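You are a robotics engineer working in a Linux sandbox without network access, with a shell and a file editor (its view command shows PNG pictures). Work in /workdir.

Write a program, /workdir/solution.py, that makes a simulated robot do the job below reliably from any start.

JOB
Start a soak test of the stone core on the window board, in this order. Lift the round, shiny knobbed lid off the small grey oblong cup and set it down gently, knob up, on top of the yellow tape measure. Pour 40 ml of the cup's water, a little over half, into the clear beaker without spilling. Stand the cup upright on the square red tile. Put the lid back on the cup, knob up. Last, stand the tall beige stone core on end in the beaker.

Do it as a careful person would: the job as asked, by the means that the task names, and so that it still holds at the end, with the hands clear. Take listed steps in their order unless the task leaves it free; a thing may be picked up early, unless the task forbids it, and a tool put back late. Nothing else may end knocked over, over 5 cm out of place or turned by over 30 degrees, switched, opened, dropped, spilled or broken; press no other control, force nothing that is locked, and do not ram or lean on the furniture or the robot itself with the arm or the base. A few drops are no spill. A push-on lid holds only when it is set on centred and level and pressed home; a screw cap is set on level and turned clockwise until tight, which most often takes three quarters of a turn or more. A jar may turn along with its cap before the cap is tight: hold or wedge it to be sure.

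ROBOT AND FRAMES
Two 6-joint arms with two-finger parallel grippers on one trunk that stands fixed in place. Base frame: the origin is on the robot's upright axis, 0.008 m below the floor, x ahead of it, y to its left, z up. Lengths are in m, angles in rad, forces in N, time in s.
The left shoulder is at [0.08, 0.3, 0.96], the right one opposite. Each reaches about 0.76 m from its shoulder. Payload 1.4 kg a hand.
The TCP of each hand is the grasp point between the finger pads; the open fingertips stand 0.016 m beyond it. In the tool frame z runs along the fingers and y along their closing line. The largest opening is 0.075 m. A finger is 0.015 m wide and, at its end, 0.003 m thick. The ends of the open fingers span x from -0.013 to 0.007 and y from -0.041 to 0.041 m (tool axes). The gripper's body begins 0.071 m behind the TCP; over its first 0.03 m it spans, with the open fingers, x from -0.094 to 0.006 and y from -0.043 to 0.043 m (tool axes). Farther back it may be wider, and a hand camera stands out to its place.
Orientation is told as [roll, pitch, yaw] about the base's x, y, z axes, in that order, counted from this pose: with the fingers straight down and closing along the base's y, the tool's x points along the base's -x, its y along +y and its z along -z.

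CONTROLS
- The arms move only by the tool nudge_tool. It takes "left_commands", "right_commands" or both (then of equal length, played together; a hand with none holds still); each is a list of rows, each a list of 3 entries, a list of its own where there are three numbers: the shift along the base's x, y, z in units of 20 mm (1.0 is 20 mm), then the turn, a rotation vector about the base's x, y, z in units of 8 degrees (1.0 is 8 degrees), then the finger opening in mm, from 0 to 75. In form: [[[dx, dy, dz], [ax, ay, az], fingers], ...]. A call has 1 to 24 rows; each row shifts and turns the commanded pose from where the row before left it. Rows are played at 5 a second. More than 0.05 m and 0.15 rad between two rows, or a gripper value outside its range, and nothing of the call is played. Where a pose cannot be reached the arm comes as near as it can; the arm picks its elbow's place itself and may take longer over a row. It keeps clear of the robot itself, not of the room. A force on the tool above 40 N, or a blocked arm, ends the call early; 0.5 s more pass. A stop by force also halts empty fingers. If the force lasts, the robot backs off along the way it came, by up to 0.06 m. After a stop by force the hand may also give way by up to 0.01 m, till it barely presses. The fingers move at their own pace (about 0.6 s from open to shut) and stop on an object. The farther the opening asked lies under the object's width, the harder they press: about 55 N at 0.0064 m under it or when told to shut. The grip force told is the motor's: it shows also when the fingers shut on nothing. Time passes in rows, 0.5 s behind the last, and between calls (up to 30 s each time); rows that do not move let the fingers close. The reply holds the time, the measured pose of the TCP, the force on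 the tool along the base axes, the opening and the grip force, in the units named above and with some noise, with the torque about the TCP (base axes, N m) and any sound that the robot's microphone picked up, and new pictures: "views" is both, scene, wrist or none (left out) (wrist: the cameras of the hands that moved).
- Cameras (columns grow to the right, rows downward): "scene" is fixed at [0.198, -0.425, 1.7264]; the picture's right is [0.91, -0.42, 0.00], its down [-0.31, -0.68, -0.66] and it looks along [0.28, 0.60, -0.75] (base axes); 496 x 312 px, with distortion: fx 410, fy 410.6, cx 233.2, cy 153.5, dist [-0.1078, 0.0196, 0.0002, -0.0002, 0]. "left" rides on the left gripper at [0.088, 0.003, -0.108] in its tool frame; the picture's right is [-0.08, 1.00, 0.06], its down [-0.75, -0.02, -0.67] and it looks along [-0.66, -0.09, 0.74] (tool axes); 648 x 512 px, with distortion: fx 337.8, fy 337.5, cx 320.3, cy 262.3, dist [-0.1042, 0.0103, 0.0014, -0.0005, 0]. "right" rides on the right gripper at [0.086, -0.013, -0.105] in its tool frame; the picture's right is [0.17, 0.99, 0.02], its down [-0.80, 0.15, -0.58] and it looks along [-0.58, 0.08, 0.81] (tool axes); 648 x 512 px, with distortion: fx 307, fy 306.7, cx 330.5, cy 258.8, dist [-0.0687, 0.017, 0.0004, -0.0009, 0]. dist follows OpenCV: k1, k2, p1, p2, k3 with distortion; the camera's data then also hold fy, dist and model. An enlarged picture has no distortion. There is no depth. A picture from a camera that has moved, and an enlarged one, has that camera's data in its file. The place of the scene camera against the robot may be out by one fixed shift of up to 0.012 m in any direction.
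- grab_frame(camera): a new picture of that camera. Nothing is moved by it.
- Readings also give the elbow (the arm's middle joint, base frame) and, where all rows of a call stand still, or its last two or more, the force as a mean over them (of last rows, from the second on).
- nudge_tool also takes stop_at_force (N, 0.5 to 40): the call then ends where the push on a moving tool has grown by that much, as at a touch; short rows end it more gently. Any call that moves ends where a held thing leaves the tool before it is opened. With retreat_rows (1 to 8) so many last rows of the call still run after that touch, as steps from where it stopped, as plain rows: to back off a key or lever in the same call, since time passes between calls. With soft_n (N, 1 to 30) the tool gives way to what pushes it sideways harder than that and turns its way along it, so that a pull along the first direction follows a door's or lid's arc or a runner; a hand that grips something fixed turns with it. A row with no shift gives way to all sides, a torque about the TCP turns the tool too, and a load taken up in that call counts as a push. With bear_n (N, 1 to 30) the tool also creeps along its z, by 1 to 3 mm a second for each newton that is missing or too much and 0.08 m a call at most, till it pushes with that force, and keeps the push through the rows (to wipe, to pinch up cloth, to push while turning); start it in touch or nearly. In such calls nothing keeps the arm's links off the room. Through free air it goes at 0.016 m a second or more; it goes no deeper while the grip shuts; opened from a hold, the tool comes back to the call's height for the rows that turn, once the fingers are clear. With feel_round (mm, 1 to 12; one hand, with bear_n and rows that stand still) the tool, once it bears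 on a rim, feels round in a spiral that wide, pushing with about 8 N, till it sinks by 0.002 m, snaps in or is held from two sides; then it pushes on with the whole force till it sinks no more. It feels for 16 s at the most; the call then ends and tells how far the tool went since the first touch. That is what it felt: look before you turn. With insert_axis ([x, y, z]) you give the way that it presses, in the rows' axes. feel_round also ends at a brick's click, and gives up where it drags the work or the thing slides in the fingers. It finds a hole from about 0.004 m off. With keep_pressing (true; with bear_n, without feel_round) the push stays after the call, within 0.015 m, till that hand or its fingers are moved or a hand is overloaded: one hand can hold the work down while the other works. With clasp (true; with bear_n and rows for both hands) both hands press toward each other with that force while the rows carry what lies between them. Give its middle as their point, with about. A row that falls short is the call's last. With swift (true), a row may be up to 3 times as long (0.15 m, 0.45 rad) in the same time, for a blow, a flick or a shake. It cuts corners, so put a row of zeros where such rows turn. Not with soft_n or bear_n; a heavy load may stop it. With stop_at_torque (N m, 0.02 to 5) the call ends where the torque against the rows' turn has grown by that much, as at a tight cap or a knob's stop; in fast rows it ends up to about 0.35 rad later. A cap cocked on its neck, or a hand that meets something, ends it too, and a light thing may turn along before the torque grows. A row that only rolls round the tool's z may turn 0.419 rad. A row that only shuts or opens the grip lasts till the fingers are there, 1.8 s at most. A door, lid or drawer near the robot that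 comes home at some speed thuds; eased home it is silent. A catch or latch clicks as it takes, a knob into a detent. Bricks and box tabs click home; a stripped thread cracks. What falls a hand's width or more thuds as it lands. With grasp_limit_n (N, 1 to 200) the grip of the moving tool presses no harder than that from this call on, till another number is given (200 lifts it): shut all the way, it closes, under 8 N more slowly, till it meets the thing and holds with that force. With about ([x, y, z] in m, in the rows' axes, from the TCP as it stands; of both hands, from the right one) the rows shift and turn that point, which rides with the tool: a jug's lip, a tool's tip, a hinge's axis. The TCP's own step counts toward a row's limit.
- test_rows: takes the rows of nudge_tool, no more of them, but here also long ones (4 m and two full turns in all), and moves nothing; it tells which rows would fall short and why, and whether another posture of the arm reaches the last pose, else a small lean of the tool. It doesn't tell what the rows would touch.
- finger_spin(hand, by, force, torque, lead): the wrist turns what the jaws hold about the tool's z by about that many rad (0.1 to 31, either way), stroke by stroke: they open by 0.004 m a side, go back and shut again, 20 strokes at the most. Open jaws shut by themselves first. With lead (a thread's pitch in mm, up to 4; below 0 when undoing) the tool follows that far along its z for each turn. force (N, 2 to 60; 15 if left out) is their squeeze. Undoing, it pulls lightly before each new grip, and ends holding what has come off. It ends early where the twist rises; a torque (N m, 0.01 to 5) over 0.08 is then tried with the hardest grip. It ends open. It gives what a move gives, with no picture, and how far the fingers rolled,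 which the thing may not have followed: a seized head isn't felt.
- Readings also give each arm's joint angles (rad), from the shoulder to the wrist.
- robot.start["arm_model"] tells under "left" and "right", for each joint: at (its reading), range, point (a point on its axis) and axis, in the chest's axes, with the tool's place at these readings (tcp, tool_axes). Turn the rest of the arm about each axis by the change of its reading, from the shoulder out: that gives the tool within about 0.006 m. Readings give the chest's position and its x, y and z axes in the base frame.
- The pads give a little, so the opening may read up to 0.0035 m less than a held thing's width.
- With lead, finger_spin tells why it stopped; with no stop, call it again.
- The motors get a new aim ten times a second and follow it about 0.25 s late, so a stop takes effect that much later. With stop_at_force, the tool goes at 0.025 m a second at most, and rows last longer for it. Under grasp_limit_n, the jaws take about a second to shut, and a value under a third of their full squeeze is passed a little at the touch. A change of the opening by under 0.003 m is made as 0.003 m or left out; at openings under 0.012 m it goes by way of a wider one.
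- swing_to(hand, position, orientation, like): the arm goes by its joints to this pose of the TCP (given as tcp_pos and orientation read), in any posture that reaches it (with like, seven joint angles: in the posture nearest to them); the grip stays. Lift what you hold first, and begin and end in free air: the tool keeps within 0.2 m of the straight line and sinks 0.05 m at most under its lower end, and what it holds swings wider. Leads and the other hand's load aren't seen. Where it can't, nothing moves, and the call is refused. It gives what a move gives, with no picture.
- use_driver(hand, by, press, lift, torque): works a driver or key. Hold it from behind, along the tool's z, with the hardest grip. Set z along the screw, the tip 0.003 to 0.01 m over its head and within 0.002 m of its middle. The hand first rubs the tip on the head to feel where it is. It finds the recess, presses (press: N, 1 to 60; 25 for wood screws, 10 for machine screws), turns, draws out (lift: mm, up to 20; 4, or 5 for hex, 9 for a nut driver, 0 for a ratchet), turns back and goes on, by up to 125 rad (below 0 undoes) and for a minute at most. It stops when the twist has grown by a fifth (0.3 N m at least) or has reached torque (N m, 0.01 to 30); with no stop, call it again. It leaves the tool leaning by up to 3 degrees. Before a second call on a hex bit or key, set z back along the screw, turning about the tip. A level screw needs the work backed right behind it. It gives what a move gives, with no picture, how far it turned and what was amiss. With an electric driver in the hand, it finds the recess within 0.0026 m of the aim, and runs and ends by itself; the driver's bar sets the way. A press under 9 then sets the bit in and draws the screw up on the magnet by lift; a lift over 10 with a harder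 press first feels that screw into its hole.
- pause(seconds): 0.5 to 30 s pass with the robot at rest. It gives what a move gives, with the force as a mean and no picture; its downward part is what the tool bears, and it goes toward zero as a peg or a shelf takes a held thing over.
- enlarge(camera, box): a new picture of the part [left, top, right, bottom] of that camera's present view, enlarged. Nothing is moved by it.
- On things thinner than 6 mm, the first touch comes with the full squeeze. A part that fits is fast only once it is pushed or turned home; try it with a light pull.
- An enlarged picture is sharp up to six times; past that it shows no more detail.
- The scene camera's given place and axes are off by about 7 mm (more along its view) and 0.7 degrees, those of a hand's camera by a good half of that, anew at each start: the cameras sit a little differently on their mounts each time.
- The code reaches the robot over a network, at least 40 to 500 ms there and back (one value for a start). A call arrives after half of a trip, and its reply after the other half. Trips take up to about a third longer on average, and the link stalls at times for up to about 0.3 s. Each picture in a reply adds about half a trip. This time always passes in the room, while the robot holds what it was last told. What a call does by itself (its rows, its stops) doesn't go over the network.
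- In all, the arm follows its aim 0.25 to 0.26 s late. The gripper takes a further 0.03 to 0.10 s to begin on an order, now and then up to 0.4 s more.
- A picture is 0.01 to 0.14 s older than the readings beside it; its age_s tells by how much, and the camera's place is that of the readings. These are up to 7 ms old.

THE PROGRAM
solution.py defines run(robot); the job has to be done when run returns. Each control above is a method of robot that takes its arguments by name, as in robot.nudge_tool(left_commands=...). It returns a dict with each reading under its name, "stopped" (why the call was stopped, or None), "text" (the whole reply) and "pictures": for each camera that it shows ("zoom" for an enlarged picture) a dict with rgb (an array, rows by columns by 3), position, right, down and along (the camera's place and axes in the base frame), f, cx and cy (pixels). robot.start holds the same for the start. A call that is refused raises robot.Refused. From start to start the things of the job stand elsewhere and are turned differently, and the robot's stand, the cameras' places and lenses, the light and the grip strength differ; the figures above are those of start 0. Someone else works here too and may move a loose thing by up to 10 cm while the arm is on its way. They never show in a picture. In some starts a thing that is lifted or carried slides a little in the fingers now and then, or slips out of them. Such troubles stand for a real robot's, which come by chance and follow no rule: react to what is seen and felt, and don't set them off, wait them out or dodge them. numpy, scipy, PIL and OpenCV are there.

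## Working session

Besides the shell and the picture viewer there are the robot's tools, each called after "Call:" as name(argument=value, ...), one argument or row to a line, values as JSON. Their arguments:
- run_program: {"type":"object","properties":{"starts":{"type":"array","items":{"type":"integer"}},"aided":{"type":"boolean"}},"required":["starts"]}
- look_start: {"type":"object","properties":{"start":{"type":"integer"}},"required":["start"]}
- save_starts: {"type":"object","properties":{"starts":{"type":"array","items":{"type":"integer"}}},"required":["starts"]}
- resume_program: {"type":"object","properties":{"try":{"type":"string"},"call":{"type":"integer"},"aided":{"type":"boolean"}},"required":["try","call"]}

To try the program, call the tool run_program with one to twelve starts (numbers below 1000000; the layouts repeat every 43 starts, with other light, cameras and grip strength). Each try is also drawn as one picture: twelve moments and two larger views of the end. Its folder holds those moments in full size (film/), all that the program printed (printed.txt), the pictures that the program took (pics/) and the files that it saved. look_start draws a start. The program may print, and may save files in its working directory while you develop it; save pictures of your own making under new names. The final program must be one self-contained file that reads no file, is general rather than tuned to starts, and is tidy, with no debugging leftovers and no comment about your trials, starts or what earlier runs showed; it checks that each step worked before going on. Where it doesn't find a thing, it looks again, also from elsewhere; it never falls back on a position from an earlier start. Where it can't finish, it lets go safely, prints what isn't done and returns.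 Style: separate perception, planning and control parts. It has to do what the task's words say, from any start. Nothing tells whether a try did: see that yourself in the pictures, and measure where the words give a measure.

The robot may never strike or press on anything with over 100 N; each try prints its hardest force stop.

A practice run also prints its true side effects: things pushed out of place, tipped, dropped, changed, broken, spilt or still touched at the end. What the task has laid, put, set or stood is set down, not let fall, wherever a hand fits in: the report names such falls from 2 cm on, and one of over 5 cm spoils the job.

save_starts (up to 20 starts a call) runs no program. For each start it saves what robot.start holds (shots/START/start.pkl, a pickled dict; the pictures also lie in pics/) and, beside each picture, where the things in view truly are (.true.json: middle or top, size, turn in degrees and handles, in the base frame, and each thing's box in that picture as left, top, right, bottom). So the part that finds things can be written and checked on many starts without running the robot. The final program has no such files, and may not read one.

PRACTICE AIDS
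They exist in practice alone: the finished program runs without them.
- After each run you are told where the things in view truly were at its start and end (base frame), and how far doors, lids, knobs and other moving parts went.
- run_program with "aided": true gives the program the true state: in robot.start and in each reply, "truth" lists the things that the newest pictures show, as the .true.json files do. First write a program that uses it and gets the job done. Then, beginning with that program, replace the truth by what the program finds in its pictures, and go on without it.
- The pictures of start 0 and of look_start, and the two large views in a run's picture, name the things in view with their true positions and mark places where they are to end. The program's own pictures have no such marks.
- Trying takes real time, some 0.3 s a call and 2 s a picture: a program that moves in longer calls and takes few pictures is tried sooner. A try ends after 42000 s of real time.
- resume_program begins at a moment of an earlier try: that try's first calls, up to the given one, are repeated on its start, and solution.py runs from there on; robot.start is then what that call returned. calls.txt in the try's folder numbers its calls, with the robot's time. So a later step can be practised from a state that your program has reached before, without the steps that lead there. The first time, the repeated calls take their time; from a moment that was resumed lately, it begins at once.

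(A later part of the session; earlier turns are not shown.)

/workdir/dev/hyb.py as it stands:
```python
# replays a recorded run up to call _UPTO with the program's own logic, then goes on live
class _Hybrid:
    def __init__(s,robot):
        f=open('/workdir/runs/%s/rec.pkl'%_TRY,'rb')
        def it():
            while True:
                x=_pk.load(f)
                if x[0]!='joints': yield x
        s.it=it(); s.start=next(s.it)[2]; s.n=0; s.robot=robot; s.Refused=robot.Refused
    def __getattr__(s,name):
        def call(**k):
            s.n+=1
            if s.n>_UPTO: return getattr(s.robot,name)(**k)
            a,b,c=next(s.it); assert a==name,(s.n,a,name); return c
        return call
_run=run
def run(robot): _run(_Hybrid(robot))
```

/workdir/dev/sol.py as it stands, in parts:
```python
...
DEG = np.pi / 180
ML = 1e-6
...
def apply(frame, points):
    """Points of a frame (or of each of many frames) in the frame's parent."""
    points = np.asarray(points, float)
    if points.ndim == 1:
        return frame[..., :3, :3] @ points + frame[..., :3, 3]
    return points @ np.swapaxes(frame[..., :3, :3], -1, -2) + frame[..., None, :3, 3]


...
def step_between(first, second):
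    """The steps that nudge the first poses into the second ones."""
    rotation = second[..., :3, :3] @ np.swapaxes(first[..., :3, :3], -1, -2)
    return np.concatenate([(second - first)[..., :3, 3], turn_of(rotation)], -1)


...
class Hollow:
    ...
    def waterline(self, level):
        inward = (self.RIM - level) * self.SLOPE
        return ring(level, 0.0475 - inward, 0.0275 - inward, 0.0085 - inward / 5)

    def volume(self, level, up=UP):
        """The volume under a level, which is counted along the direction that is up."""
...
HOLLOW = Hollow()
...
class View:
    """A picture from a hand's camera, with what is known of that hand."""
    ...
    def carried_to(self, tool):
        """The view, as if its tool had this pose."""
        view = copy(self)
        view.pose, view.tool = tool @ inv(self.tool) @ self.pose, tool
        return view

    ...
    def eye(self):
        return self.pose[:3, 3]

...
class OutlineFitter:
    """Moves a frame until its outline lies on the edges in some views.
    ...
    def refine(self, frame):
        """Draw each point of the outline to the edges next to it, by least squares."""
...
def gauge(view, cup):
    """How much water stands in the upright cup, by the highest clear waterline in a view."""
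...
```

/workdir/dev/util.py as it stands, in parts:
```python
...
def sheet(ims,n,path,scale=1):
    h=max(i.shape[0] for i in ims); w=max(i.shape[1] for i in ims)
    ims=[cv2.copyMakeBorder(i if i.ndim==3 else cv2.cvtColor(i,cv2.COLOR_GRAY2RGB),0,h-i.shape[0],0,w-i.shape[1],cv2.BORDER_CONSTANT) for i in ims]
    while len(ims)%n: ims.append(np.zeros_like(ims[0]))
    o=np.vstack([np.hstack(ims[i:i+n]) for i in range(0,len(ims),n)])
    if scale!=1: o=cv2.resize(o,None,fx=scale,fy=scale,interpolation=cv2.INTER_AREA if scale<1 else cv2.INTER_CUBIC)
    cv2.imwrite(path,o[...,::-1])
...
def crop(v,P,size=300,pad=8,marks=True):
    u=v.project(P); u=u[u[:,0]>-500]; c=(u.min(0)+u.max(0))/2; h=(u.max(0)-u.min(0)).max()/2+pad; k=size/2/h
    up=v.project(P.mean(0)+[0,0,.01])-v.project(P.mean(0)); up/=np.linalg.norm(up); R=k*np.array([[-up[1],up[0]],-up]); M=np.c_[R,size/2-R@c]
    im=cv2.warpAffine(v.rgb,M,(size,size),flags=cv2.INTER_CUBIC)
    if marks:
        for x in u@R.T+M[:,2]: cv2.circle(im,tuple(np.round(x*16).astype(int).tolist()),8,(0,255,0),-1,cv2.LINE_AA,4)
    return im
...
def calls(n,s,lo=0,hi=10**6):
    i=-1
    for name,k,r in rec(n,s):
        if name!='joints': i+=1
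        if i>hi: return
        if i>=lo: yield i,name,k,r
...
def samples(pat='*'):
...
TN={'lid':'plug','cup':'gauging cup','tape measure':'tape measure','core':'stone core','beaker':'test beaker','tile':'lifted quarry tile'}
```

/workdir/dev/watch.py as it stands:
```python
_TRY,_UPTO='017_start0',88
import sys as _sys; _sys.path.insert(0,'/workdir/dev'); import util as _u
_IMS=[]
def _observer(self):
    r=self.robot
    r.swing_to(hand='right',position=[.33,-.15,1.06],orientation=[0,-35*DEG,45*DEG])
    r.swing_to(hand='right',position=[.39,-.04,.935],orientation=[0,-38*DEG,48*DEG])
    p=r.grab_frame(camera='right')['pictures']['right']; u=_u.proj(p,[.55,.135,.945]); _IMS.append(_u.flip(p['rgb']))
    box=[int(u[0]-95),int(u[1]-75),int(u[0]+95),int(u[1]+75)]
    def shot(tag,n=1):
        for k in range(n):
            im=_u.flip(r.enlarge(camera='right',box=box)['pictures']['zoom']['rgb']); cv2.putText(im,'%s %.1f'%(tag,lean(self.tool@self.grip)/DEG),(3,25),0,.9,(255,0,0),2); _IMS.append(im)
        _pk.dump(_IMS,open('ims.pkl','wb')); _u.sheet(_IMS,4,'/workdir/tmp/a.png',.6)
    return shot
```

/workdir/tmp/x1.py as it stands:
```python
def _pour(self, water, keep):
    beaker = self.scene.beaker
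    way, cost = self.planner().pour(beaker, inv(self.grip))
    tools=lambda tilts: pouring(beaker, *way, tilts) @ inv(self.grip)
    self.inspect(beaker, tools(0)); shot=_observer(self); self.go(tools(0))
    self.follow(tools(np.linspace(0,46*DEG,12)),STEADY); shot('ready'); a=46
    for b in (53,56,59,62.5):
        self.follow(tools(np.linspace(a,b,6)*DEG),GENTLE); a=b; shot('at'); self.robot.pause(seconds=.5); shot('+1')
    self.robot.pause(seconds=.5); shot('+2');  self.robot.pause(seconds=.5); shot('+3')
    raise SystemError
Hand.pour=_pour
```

Call:
resume_program(
  try="017_start0",
  call=88,
)

```text
start 0: the program ran to its end; ended at 183 s after 26 calls; force stops 0; side effects: small scoop tipped; small scoop is still touched; picture: runs/019_start0/film.png
truly, at the start (base frame, m): plug middle [0.442, -0.056, 0.961], turned 100.0 degrees; tape measure middle [0.431, 0.08, 0.899], turned 145.0 degrees; gauging cup middle [0.442, -0.056, 0.91], turned 100.0 degrees; test beaker middle [0.55, 0.109, 0.918], turned 87.0 degrees; lifted quarry tile middle [0.505, 0.3, 0.883], turned 157.0 degrees; stone core middle [0.543, -0.148, 0.945], turned -9.0 degrees; yellow card middle [0.402, -0.178, 0.874], its own corners [[0.381, -0.148, 0.873], [0.374, -0.202, 0.873], [0.424, -0.208, 0.873], [0.43, -0.154, 0.873]], 100% lying open; scrap of red barrier tape middle [0.493, -0.242, 0.878], its own corners [[0.414, -0.227, 0.873], [0.421, -0.278, 0.877], [0.572, -0.258, 0.875], [0.567, -0.209, 0.873]], 81% lying open; tape measure hook middle [0.398, 0.103, 0.885], slid to -0.0 (shut 0.0, open 0.07); laser level power button middle [0.521, 0.597, 0.915], slid to -0.0 (shut 0.0, open 0.003); laser level middle [0.584, 0.573, 0.993],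 turned -111.0 degrees; laser level head middle [0.589, 0.571, 1.028], turned to 0.0 degrees (shut 0.0, open 360.0)
truly, at the end (base frame, m): plug middle [0.433, 0.082, 0.938], turned 110.0 degrees; tape measure middle [0.43, 0.08, 0.899], turned 145.0 degrees; gauging cup middle [0.54, 0.176, 1.014], turned 154.0 degrees; test beaker middle [0.55, 0.109, 0.918], turned 87.0 degrees; lifted quarry tile middle [0.505, 0.3, 0.883], turned 157.0 degrees; stone core middle [0.543, -0.148, 0.945], turned -9.0 degrees; tape measure hook middle [0.398, 0.103, 0.885], slid to -0.0 (shut 0.0, open 0.07); yellow card middle [0.402, -0.178, 0.874], its own corners [[0.381, -0.148, 0.873], [0.374, -0.202, 0.873], [0.424, -0.208, 0.873], [0.43, -0.154, 0.873]], 100% lying open; scrap of red barrier tape middle [0.493, -0.242, 0.878], its own corners [[0.414, -0.227, 0.873], [0.421, -0.278, 0.877], [0.572, -0.258, 0.875], [0.567, -0.209, 0.873]], 81% lying open; laser level head middle [0.589, 0.571, 1.028], turned to 0.0 degrees (shut 0.0, open 360.0); laser level middle [0.584, 0.573, 0.993], turned -111.0 degrees
truly, parts that move: tape measure hook slides from 0 (shut) to 70 (open) mm: -0 at the start, -0 to -0 on the way, -0 at the end; laser level power button slides from 0 (shut) to 3 (open) mm: -0 at the start, -0 to -0 on the way, -0 at the end; laser level head turns from 0 (shut) to 360 (open) degrees: 0 at the start, 0 to 0 on the way, 0 at the end
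Done: find the things
Done: set the lid on the tape measure
Trouble: the right arm stopped: a pose was out of reach
                 ~~~~~~~~~~~~^^^^^^^^^^^^^
  File "solution.py", line 2043, in attempt
    step()
    ~~~~^^
  File "solution.py", line 2073, in dose
    self.bring(self.scene.cup, Place(self.scene.tile), pour)
    ~~~~~~~~~~^^^^^^^^^^^^^^^^^^^^^^^^^^^^^^^^^^^^^^^^^^^^^^
  File "solution.py", line 2118, in bring
    self.hand.pour(self.water, self.water.full - DOSE)
    ~~~~~~~~~~~~~~^^^^^^^^^^^^^^^^^^^^^^^^^^^^^^^^^^^^
  File "solution.py", line 2304, in _pour
    raise SystemError
SystemError
```

View /workdir/tmp/a.png

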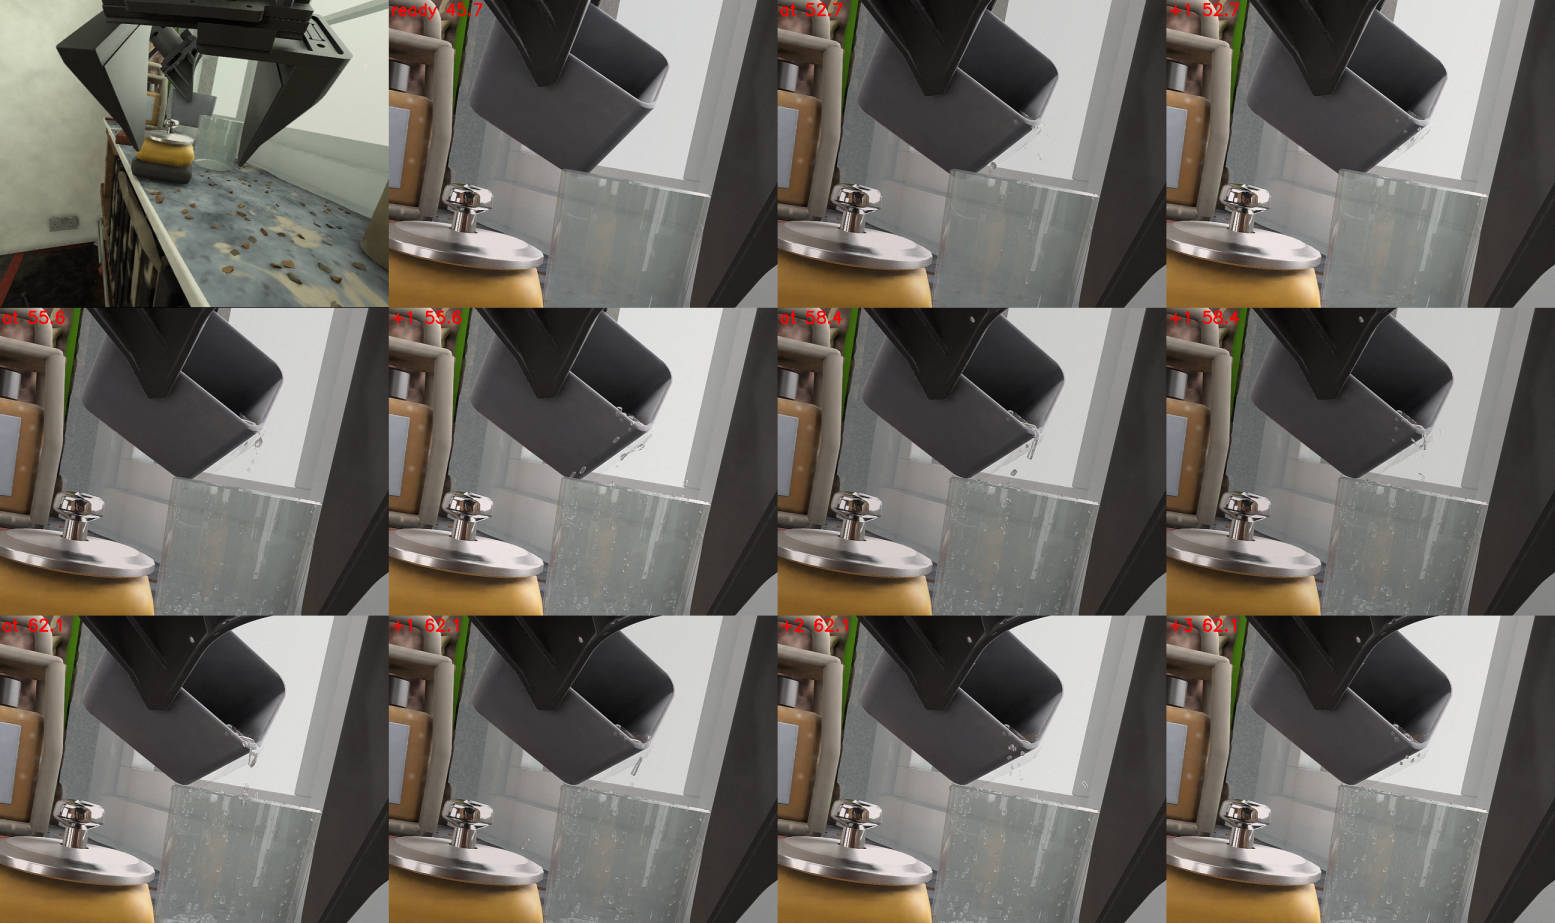

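```bash
cd /workdir; cat > tmp/j1.py <<'EOF'
import sys; sys.path.insert(0,'/workdir/dev')
from util import *; from sol import *
cv2.setNumThreads(1); np.set_printoptions(precision=1,suppress=True); last={}; R=[]
for name,S,u in samples(sys.argv[1]):
    if not u['held']: last.pop(name,None); continue
    if name=='16_6' and u['n']>42: continue
    t=[t for t in S.things if t.name==u['held']][0]; grip=u['grip'][0]
    if name=='17_10' and 53<u['n']<72: grip=g10
    g10=grip
    view, shape = u['view'].carried_to(np.eye(4)), t.shape
    freedoms = np.diag([0.004, 0.0005, 0.004, 0.015, 0.06, 0.015])
    freedoms[3:, :3] = np.cross(freedoms[3:, 3:], grip[:3, 3])
    fitter = OutlineFitter(shape.outline, [view], freedoms)
    fit = fitter.fit(grip); still=OutlineFitter(shape.outline, [view], freedoms/15).refine(grip)
    c=apply(inv(u['view'].tool),np.array(u['truth'][TN[t.name]]['centre'])); dc=c-last.get(name,c); last[name]=c
    d=lambda f:(step_between(grip,f.pose)*[1000,1000,1000,1/DEG,1/DEG,1/DEG])[[0,2,4]]
    R.append((t.name,still.merit))
    if still.merit<.82*fit.merit or norm(d(still)[:2])>1.8: print(name,u['n'],t.name,'still %.2f'%still.merit,d(still),'fit %.2f'%fit.merit,d(fit),'ratio %.2f'%(still.merit/fit.merit),'true',dc*1000)
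for k in('lid','cup','core'): print(k,100*np.percentile([m for n,m in R if n==k],[0,5,25,50]))
EOF
OMP_NUM_THREADS=1 python3 tmp/j1.py "1[27]_*" > tmp/o1 & OMP_NUM_THREADS=1 python3 tmp/j1.py "1[46]_*"; wait; cat tmp/o1
cat > tmp/j2.py <<'EOF'
import sys; sys.path.insert(0,'/workdir/dev')
from util import *; from sol import *
import sol
ims=[]; n=int(sys.argv[1]); fp=sol.find_peaks; SC=[]
def f(s,**k): SC.append(s); return fp(s,**k)
sol.find_peaks=f
for s in eval(sys.argv[2]):
    Z={i:r['pictures']['zoom'] for i,name,k,r in calls(n,s) if name=='enlarge'}
    for name,S,u in samples('%d_%d'%(n,s)):
        if u['n']+1 in Z:
            v=View(Z[u['n']+1],u['view'].errors,u['view'].posture); V=gauge(v,S.cup); lv=brentq(lambda h:HOLLOW.volume(h)-V,.0031,.06)
            im=crop(v,apply(S.cup.pose,np.r_[HOLLOW.waterline(lv)[::3],HOLLOW.rim[::3]]),390,0); cv2.putText(im,'%s %d %.1f'%(name,u['n'],V/ML),(3,20),0,.7,(255,255,0),2)
            cv2.polylines(im,[np.int32(np.c_[np.arange(len(SC[-1]))*1.9,388-80*np.array(SC[-1])])],False,(255,0,0),1); ims.append(im)
sheet(ims,4,'tmp/a.png')
EOF
python3 tmp/j2.py 17 "[10,0,1,4,6,14]"
```

```text
14_17 27 lid still 0.30 [-0.7 -0.1 -0.5] fit 0.42 [-1.1  0.7 -1.1] ratio 0.72 true [0. 0. 0.]
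14_17 29 lid still 0.34 [-0.6 -0.4 -0.3] fit 0.43 [-0.9  0.1 -0.8] ratio 0.79 true [-0.4 -0.  -0.2]
14_17 78 cup still 0.14 [-0.5 -0.   0.1] fit 0.60 [-1.3  0.2 -1.1] ratio 0.23 true [0. 0. 0.]
14_17 115 lid still 0.43 [ 0.3 -0.6  0.1] fit 0.57 [ 0.3 -0.5 -0. ] ratio 0.76 true [0.2 3.7 0.4]
14_17 118 lid still 0.36 [ 0.1 -0.3 -0.1] fit 0.54 [-0.  -0.  -0.4] ratio 0.67 true [-0.2  2.2  0.6]
14_17 135 core still 0.65 [ 0.1 -1.6  0.3] fit 0.88 [-0.3 -0.9  0.1] ratio 0.74 true [0. 0. 0.]
14_2 47 cup still 0.43 [-0.  -0.3  0.3] fit 0.53 [ 0.1 -0.6  0.3] ratio 0.81 true [0. 0. 0.]
14_26 25 lid still 0.23 [-1.  -0.3 -0.2] fit 0.37 [-1.8  0.8 -0.8] ratio 0.63 true [0. 0. 0.]
14_26 27 lid still 0.22 [-1.  -0.3 -0.1] fit 0.37 [-1.9  1.1 -0.8] ratio 0.60 true [-0.3 -0.  -0.3]
14_26 29 lid still 0.23 [-0.9 -0.8 -0.1] fit 0.44 [-2.   1.  -1.1] ratio 0.52 true [-0.5 -2.5  0.7]
14_26 49 cup still 0.08 [1.7 0.7 0.8] fit 0.46 [ 1.6  4.4 -1.9] ratio 0.18 true [-5.6 -4.9  6.9]
14_26 64 cup still 0.37 [-0.3 -0.2 -0.1] fit 0.54 [-1.  -0.2 -1.1] ratio 0.68 true [0. 0. 0.]
14_26 66 cup still 0.29 [-0.1 -0.2 -0.2] fit 0.51 [-1.3 -0.3 -1.5] ratio 0.56 true [ 0.2 -0.3 -0.2]
14_26 68 cup still 0.46 [-0.2  0.1 -0.1] fit 0.58 [-1.2  0.1 -1.1] ratio 0.80 true [ -0.5 -13.    0.1]
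14_26 72 cup still 0.37 [ 0.5 -0.2  0.2] fit 0.65 [-0.1 -0.8 -1.1] ratio 0.57 true [-0.7 -0.7 -0.4]
14_26 75 cup still 0.42 [-0.7  1.  -0.4] fit 0.63 [-3.   1.5 -2.1] ratio 0.67 true [-1.8  0.4 -0.3]
14_26 118 lid still 0.36 [-0.7 -0.1 -0.1] fit 0.48 [-1.6  1.2 -1. ] ratio 0.76 true [0. 0. 0.]
14_26 120 lid still 0.36 [-0.6 -0.2 -0.3] fit 0.49 [-1.4  0.9 -1.2] ratio 0.73 true [-0.1  0.6  0.4]
14_26 122 lid still 0.30 [-0.4 -0.2 -0.3] fit 0.45 [-0.9  0.1 -0.9] ratio 0.66 true [-0.8 -9.7  0. ]
14_26 125 lid still 0.33 [-0.4 -0.4 -0.5] fit 0.50 [-1.3  0.7 -1.6] ratio 0.65 true [-0.   0.  -0.4]
14_26 141 core still 0.46 [ 0.1 -1.4  0.4] fit 0.84 [ 0.2 -1.3 -0.1] ratio 0.54 true [0. 0. 0.]
14_26 143 core still 0.48 [ 0.  -1.3  0.4] fit 0.87 [-0.  -1.1 -0.2] ratio 0.55 true [-1.4 -0.5 -0.8]
14_26 145 core still 0.39 [ 0.3 -1.6  0.5] fit 0.83 [ 0.3 -1.5  0.1] ratio 0.47 true [-1.  -5.   0.4]
14_26 148 core still 0.46 [ 0.1 -1.4  0.4] fit 0.87 [ 0.1 -1.4  0.1] ratio 0.53 true [-0.1  2.7  0.7]
14_26 152 core still 0.48 [ 0.2 -1.4  0.4] fit 0.85 [ 0.1 -1.3  0. ] ratio 0.57 true [ 0.1  1.4 -0.3]
14_26 155 core still 0.41 [ 0.2 -1.5  0.5] fit 0.78 [ 0.3 -1.5  0.1] ratio 0.53 true [-1.  -0.4 -0.8]
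14_3 75 cup still 0.48 [-1.1  0.5 -0.5] fit 0.73 [-1.7  0.5 -1. ] ratio 0.66 true [0. 0. 0.]
14_3 125 core still 0.82 [ 0.7 -2.   0.5] fit 0.88 [ 1.2 -2.5  0.5] ratio 0.93 true [0. 0. 0.]
14_3 127 core still 0.83 [ 0.6 -1.9  0.5] fit 0.90 [ 1.2 -2.5  0.6] ratio 0.92 true [0.7 0.5 0.6]
14_3 130 core still 0.77 [ 0.6 -1.9  0.4] fit 0.84 [ 1.2 -2.4  0.5] ratio 0.91 true [ 2.3  0.1 -4.4]
14_3 133 core still 0.80 [ 0.6 -1.8  0.4] fit 0.86 [ 1.  -2.3  0.5] ratio 0.93 true [-0.6 -0.3  1.6]
14_3 136 core still 0.79 [ 0.6 -1.9  0.4] fit 0.85 [ 1.1 -2.4  0.5] ratio 0.93 true [ 0.5  0.3 -1. ]
14_3 138 core still 0.69 [ 0.7 -1.9  0.5] fit 0.77 [ 1.4 -2.8  0.7] ratio 0.90 true [-0.1  0.1  0.4]
14_8 78 cup still 0.02 [-0.5 -0.3  0.2] fit 0.52 [-1.9 -0.3 -1.4] ratio 0.03 true [0. 0. 0.]
14_8 86 cup still 0.03 [ 0.   0.1 -0. ] fit 0.67 [-3.4  2.2 -3.1] ratio 0.05 true [-2.5 -1.5  1.1]
14_8 125 lid still 0.37 [-0.4 -0.5  0. ] fit 0.46 [-0.7 -0.2 -0.2] ratio 0.81 true [ 0.6  3.5 -0.9]
14_8 142 core still 0.50 [ 0.4 -1.3  0.3] fit 0.77 [ 0.  -1.   0.2] ratio 0.65 true [0. 0. 0.]
14_8 144 core still 0.47 [ 0.8 -0.9  0.3] fit 0.76 [ 0.6 -0.6  0.2] ratio 0.62 true [ 0.3 -0.8 -0.2]
14_8 146 core still 0.00 [ 0.3 -0.8  0.1] fit 0.81 [ 5.6  5.3 -1.5] ratio 0.00 true [7.4 2.4 5.4]
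16_11 31 lid still 0.46 [-0.  -0.2 -0. ] fit 0.57 [-0.2  0.1 -0.1] ratio 0.82 true [-0.8 -0.8  1.9]
16_11 34 lid still 0.40 [ 0.1 -0.4 -0. ] fit 0.56 [-0.4  0.5 -0.3] ratio 0.72 true [ 0.4 -1.  -0.5]
16_11 83 cup still 0.35 [-0.3  0.1  0. ] fit 0.71 [-1.1  0.3 -1.2] ratio 0.49 true [0. 0. 0.]
16_11 117 lid still 0.36 [ 0.1  0.  -0.2] fit 0.48 [-0.   0.3 -0.4] ratio 0.75 true [ 0.2 -0.3 -0.7]
16_11 119 lid still 0.44 [ 0.1 -0.3  0.2] fit 0.57 [ 0.3 -0.5  0.4] ratio 0.76 true [-1.3 -2.4  1.4]
16_11 122 lid still 0.44 [ 0.2 -0.3  0.2] fit 0.57 [ 0.4 -0.5  0.4] ratio 0.76 true [-0.   0.5 -0.7]
16_12 27 lid still 0.25 [-0.4 -0.2 -0.5] fit 0.30 [-0.  -0.9 -0.8] ratio 0.81 true [0. 0. 0.]
16_12 29 lid still 0.23 [-0.5 -0.1 -0.5] fit 0.31 [-0.2 -0.7 -0.9] ratio 0.73 true [-0.   0.9 -0.2]
16_12 31 lid still 0.36 [-0.5 -0.3 -0.5] fit 0.45 [-0.2 -0.8 -0.6] ratio 0.81 true [-0.4  4.2 -1.7]
16_12 54 cup still 0.26 [ 0.6 -2.   0.5] fit 0.52 [-0.9 -0.9  0.2] ratio 0.51 true [0. 0. 0.]
16_12 60 cup still 0.59 [-0.3  0.4 -0.3] fit 0.73 [-1.6  1.2 -2. ] ratio 0.81 true [-2.3  0.8 -0.6]
16_12 103 core still 0.62 [-0.7 -0.7  0.2] fit 0.87 [-0.6 -1.3  0.3] ratio 0.71 true [0. 0. 0.]
16_12 105 core still 0.61 [-0.7 -0.7  0.2] fit 0.88 [-0.6 -1.   0.2] ratio 0.69 true [ 2.2 -1.6  4.2]
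16_12 107 core still 0.54 [-0.6 -1.   0.2] fit 0.77 [-0.3 -2.1  0.7] ratio 0.70 true [ 0.7 -0.3  2.4]
16_12 110 core still 0.62 [-0.7 -0.7  0.2] fit 0.88 [-0.5 -1.1  0.2] ratio 0.70 true [-5.8 -4.5 -0.5]
16_12 113 core still 0.59 [-0.6 -0.7  0.2] fit 0.87 [-0.5 -0.9  0.1] ratio 0.68 true [-0.6  0.4  0.6]
16_12 117 core still 0.52 [-0.6 -0.9  0.2] fit 0.78 [-0.4 -1.9  0.6] ratio 0.67 true [ 0.8 -0.3  0.7]
16_27 26 lid still 0.34 [-0.4 -0.2 -0.3] fit 0.47 [ 0.1 -1.1  0.2] ratio 0.74 true [0. 0. 0.]
16_27 28 lid still 0.34 [-0.5 -0.2 -0.3] fit 0.48 [ 0.1 -1.1  0. ] ratio 0.72 true [ 0.   0.1 -0. ]
16_27 30 lid still 0.34 [-0.6 -0.1 -0.4] fit 0.47 [ 0.  -1.1 -0.1] ratio 0.73 true [0.7 0.7 0.6]
16_27 33 lid still 0.26 [-0.5 -0.2 -0.7] fit 0.42 [-0.  -1.1 -0.8] ratio 0.61 true [-0.3  0.3 -0.4]
16_27 51 cup still 0.40 [-0.1 -0.3  0.3] fit 0.64 [ 0.6 -1.5  0.6] ratio 0.63 true [-0.1  0.7 -0.3]
16_27 53 cup still 0.42 [ 0.  -0.9  0.3] fit 0.54 [ 1.3 -2.1  0.6] ratio 0.78 true [-0.5 -1.6  1.5]
16_27 60 cup still 0.14 [0.5 0.2 0.4] fit 0.68 [-0.3 -6.7  1.8] ratio 0.20 true [-1.8  1.4 -5. ]
16_27 80 lid still 0.26 [-1.  -0.1 -0.4] fit 0.43 [-0.8 -0.3 -0.4] ratio 0.62 true [0. 0. 0.]
16_27 82 lid still 0.28 [-1.   0.  -0.5] fit 0.46 [-0.9 -0.4 -0.5] ratio 0.61 true [ 0.1  0.6 -1. ]
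16_27 84 lid still 0.39 [-1.   0.1  0. ] fit 0.50 [-0.3 -0.9  1.2] ratio 0.79 true [-2.9 -5.1  2.4]
16_27 101 core still 0.59 [-0.4 -0.3  0.1] fit 0.85 [ 0.2 -1.2  0.4] ratio 0.69 true [0. 0. 0.]
16_27 103 core still 0.57 [-0.5 -0.2  0.1] fit 0.84 [ 0.2 -1.2  0.4] ratio 0.68 true [-0.6  0.5 -0.1]
16_27 106 core still 0.03 [-0.3  0.6 -0.1] fit 0.81 [ 7.6  2.7 -0.2] ratio 0.04 true [7.6 1.3 4.3]
16_29 61 cup still 0.40 [-0.2 -0.8  0.2] fit 0.70 [-2.1  0.5 -0.6] ratio 0.57 true [0. 0. 0.]
16_29 69 cup still 0.50 [-0.3  0.4 -0.1] fit 0.62 [-0.9  1.1  0. ] ratio 0.80 true [ 0.   0.7 -0.3]
16_29 91 lid still 0.21 [-0.6 -0.2  0.2] fit 0.34 [-2.   0.9 -1.4] ratio 0.64 true [0. 0. 0.]
16_29 95 lid still 0.24 [-1.  -0.5 -0.3] fit 0.39 [-1.8  0.4 -0.9] ratio 0.62 true [-0.1  2.3 -0.3]
16_32 85 cup still 0.33 [ 0.4 -0.9  0.6] fit 0.42 [ 0.3 -0.9  0.6] ratio 0.77 true [ 0.5  0.9 -0.5]
16_32 87 cup still 0.16 [-2.1  0.2 -1. ] fit 0.42 [-3.4  0.2 -2.2] ratio 0.39 true [ 3.  -0.8 -5.3]
16_32 145 core still 0.59 [ 1.1 -2.1  0.7] fit 0.84 [ 1.5 -1.  -0.3] ratio 0.70 true [ 2.4  4.3 -4. ]
16_5 78 cup still 0.42 [-0.  -0.3  0. ] fit 0.55 [ 0.2 -0.9  0.6] ratio 0.77 true [0. 0. 0.]
16_5 80 cup still 0.35 [-0.1 -0.7  0.5] fit 0.48 [-0.3 -0.6  0.5] ratio 0.74 true [-1.5  0.4  0.1]
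16_5 82 cup still 0.25 [-0.2 -0.2 -0.2] fit 0.39 [ 0.  -1.   0.5] ratio 0.65 true [ 5.4  6.3 -3.1]
16_5 84 cup still 0.33 [-0.  -1.   0.4] fit 0.41 [ 0.1 -1.2  0.4] ratio 0.79 true [ 0.4  0.1 -1. ]
16_5 89 cup still 0.44 [ 0.  -0.6  0.4] fit 0.57 [ 0.2 -1.   0.6] ratio 0.77 true [-0.2  3.9  0.9]
16_6 30 lid still 0.23 [-0.2 -0.1 -0.3] fit 0.28 [-1.1  1.1 -0.8] ratio 0.82 true [-0.1 -0.4  0.5]
16_6 35 lid still 0.25 [-0.1 -0.  -0.2] fit 0.31 [ 0.2 -0.9 -1. ] ratio 0.80 true [ 1.3  3.2 -3.3]
16_6 40 lid still 0.23 [ 0.2 -0.   0. ] fit 0.31 [ 0.2 -0.4 -0.7] ratio 0.74 true [ 1.   3.9 -2.3]
16_6 42 lid still 0.17 [ 0.1  0.1 -0.2] fit 0.28 [ 2.3 -0.7  7.3] ratio 0.61 true [-3.5 -7.7  5.1]
16_9 62 cup still 0.29 [0.1 0.  0.2] fit 0.65 [-0.3 -0.7 -0.8] ratio 0.44 true [ 0.9 -0.1 -0.6]
16_9 111 core still 0.63 [-0.2  2.9 -1. ] fit 0.85 [-0.1  7.5 -3.3] ratio 0.74 true [-0.2  2.9  7.1]
16_9 114 core still 0.05 [-0.   3.3 -1.1] fit 0.86 [ 5.4  6.2 -2.7] ratio 0.05 true [ 5.2 -1.1  1.4]
lid [15.7 22.5 34.2 40.4]
cup [ 1.5 14.3 40.2 53.9]
core [ 0.  40.1 61.4 74.9]
12_23 96 cup still 0.54 [ 0.4 -1.1 -0. ] fit 0.72 [-0.1 -1.1 -1. ] ratio 0.75 true [0. 0. 0.]
12_23 99 cup still 0.18 [ 0.4  0.6 -0.1] fit 0.55 [ 1.4  1.5 -2.6] ratio 0.32 true [ 5.7 -0.2 -2.4]
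17_0 27 lid still 0.36 [-0.8 -0.  -0.3] fit 0.51 [-0.6 -0.4 -0.1] ratio 0.72 true [0. 0. 0.]
17_0 29 lid still 0.38 [-0.7 -0.1 -0.4] fit 0.49 [-0.5 -0.6 -0.2] ratio 0.78 true [ 0.6 -0.8  0.3]
17_0 31 lid still 0.39 [-0.8 -0.  -0.4] fit 0.52 [-1.   0.1 -0.6] ratio 0.74 true [ 0.5  1.4 -1.2]
17_0 34 lid still 0.32 [-0.8 -0.1 -0.4] fit 0.48 [-0.7 -0.4 -0.4] ratio 0.67 true [-0.7 -0.1  0.3]
17_0 64 cup still 0.43 [ 0.3 -0.2  0.3] fit 0.66 [ 0.8 -0.9  0.4] ratio 0.66 true [ 4.1  4.7 -2.8]
17_0 93 cup still 0.49 [-0.3  0.2  0. ] fit 0.69 [-0.7 -0.9 -1.2] ratio 0.71 true [ 0.8  0.6 -0. ]
17_0 95 cup still 0.50 [-0.2  0.2  0.1] fit 0.72 [-0.7 -0.9 -1.2] ratio 0.70 true [-0.3 -0.1  0.5]
17_0 102 cup still 0.54 [-0.1  0.1 -0. ] fit 0.71 [-0.7 -0.5 -1.2] ratio 0.76 true [-0.4  3.5 -0.3]
17_0 131 cup still 0.34 [ 0.3 -0.3 -0.1] fit 0.63 [-1.6 -1.  -3.2] ratio 0.55 true [-1.2 -4.7 -0.1]
17_0 186 core still 0.50 [-0.4 -0.1  0. ] fit 0.78 [-0.4 -0.2  0.1] ratio 0.65 true [0. 0. 0.]
17_0 188 core still 0.58 [-0.  -0.7  0.2] fit 0.84 [ 0.1 -0.9  0.3] ratio 0.70 true [ 0.7  0.8 -1.5]
17_0 191 core still 0.54 [-0.5  0.1 -0. ] fit 0.81 [-0.2 -0.7  0.3] ratio 0.67 true [ 1.5 -0.7  1.2]
17_0 194 core still 0.64 [-0.6  0.2 -0.1] fit 0.90 [-0.5  0.  -0. ] ratio 0.71 true [-1.9  1.5 -1.4]
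17_0 200 core still 0.64 [-0.6  0.2 -0.1] fit 0.91 [-0.5  0.  -0. ] ratio 0.71 true [ 0.2 -0.3  0.5]
17_0 204 core still 0.55 [-0.6  0.3 -0.1] fit 0.80 [-0.4 -0.  -0. ] ratio 0.69 true [ 0.2 -0.6 -0.6]
17_1 81 cup still 0.50 [-0.2 -0.4 -0.2] fit 0.63 [-1.  -0.4 -1.2] ratio 0.79 true [0. 0. 0.]
17_1 83 cup still 0.52 [-0.2 -0.4 -0.2] fit 0.63 [-1.1 -0.4 -1.3] ratio 0.82 true [ 0.4  0.3 -0.2]
17_1 85 cup still 0.50 [-0.2 -0.  -0.1] fit 0.63 [-0.2  0.1  0.1] ratio 0.79 true [-2.1 -0.2  1.3]
17_1 90 cup still 0.57 [-0.2 -0.2 -0.3] fit 0.69 [-1.2 -0.2 -1.5] ratio 0.82 true [-0.5  0.7  0.1]
17_10 51 cup still 0.36 [-0.8  0.3 -0.5] fit 0.63 [0.3 0.6 1.5] ratio 0.58 true [0. 0. 0.]
17_10 53 cup still 0.39 [-0.9  0.5 -0.5] fit 0.72 [0.6 1.  2.1] ratio 0.54 true [ 0.5  0.5 -0.7]
17_10 55 cup still 0.33 [-0.4  0.1 -0.6] fit 0.62 [2.2 1.5 4.4] ratio 0.54 true [-0.9  0.4  1.6]
17_10 58 cup still 0.30 [ 1.7 -0.9  1.9] fit 0.48 [ 0.4 -0.1  3.3] ratio 0.64 true [-1.7  1.6 -2.6]
17_10 60 cup still 0.18 [ 1.6 -0.7  1.6] fit 0.37 [-2.5 -1.5 -1.6] ratio 0.49 true [-0.2 -0.7  0.7]
17_10 62 cup still 0.20 [ 1.7 -0.8  1.6] fit 0.40 [-2.5 -1.6 -1.6] ratio 0.50 true [-0.1  0.7 -0.5]
17_10 64 cup still 0.22 [ 1.7 -0.7  1.6] fit 0.37 [-2.9 -1.3 -1.3] ratio 0.61 true [-0.   0.1  0.9]
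17_10 68 cup still 0.27 [ 1.6 -0.6  2. ] fit 0.61 [ 1.8 -1.1  3.6] ratio 0.45 true [ 0.9 -2.   0.2]
17_10 71 cup still 0.27 [ 1.4 -0.5  1.7] fit 0.49 [ 2.6 -1.6  3.6] ratio 0.55 true [ 0.8 -1.1 -1.5]
17_10 93 lid still 0.20 [1.3 1.3 0.6] fit 0.51 [ 1.2  3.3 -1.8] ratio 0.40 true [ 1.4 -2.4  3.5]
17_4 109 core still 0.36 [ 0.  -0.2 -0. ] fit 0.70 [ 0.2 -0.4 -0. ] ratio 0.52 true [0. 0. 0.]
17_4 111 core still 0.47 [ 0.  -0.3  0. ] fit 0.74 [ 0.  -0.2 -0.1] ratio 0.63 true [-0.6  0.   0.1]
17_4 113 core still 0.50 [ 0.4 -0.8  0.3] fit 0.85 [-0.7  0.5 -0.1] ratio 0.59 true [ 2.2  5.8 -1.7]
17_4 116 core still 0.57 [ 0.3 -0.5  0.1] fit 0.88 [-0.3  0.3 -0. ] ratio 0.64 true [-0.5  3.9 -1.2]
17_4 121 core still 0.54 [ 0.4 -0.5  0.2] fit 0.88 [-0.3  0.3  0. ] ratio 0.62 true [-0.1  0.9  1.5]
17_4 126 core still 0.44 [ 0.6 -0.8  0.3] fit 0.77 [-0.1  0.1  0.1] ratio 0.57 true [ 0.2 -0.5 -0.7]
17_6 31 lid still 0.21 [-0.1 -0.  -0.5] fit 0.36 [ 1.9 -0.9  6.4] ratio 0.59 true [0. 0. 0.]
17_6 33 lid still 0.20 [-0.1 -0.  -0.3] fit 0.35 [ 2.1 -1.3  6.4] ratio 0.57 true [ 0.4  0.1 -0.6]
17_6 35 lid still 0.20 [ 0.2  0.1 -0.2] fit 0.25 [ 0.4 -0.6 -0.9] ratio 0.80 true [-0.5  1.4 -1.6]
17_6 62 cup still 0.31 [-0.6  0.2  0.3] fit 0.66 [-1.2 -0.2 -0.8] ratio 0.46 true [0. 0. 0.]
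17_6 84 cup still 0.29 [ 0.2 -0.9  0.3] fit 0.56 [-0.9 -0.9 -1.5] ratio 0.51 true [0. 0. 0.]
17_6 86 cup still 0.28 [ 0.1 -0.8  0.3] fit 0.65 [-0.1 -0.8  0.1] ratio 0.44 true [-0.2 -0.1  0.1]
17_6 88 cup still 0.50 [ 0. -0. -0.] fit 0.62 [-0.7 -0.1 -1.2] ratio 0.81 true [-3.1 -1.4  2.1]
17_6 93 cup still 0.35 [-0.1  0.3 -0.1] fit 0.63 [-0.5 -0.2 -1.4] ratio 0.56 true [ 0.8  0.9 -1. ]
lid [20.1 20.8 38.4 42.4]
cup [17.7 25.9 39.3 51.7]
core [36.4 48.1 61.9 74.4]
```

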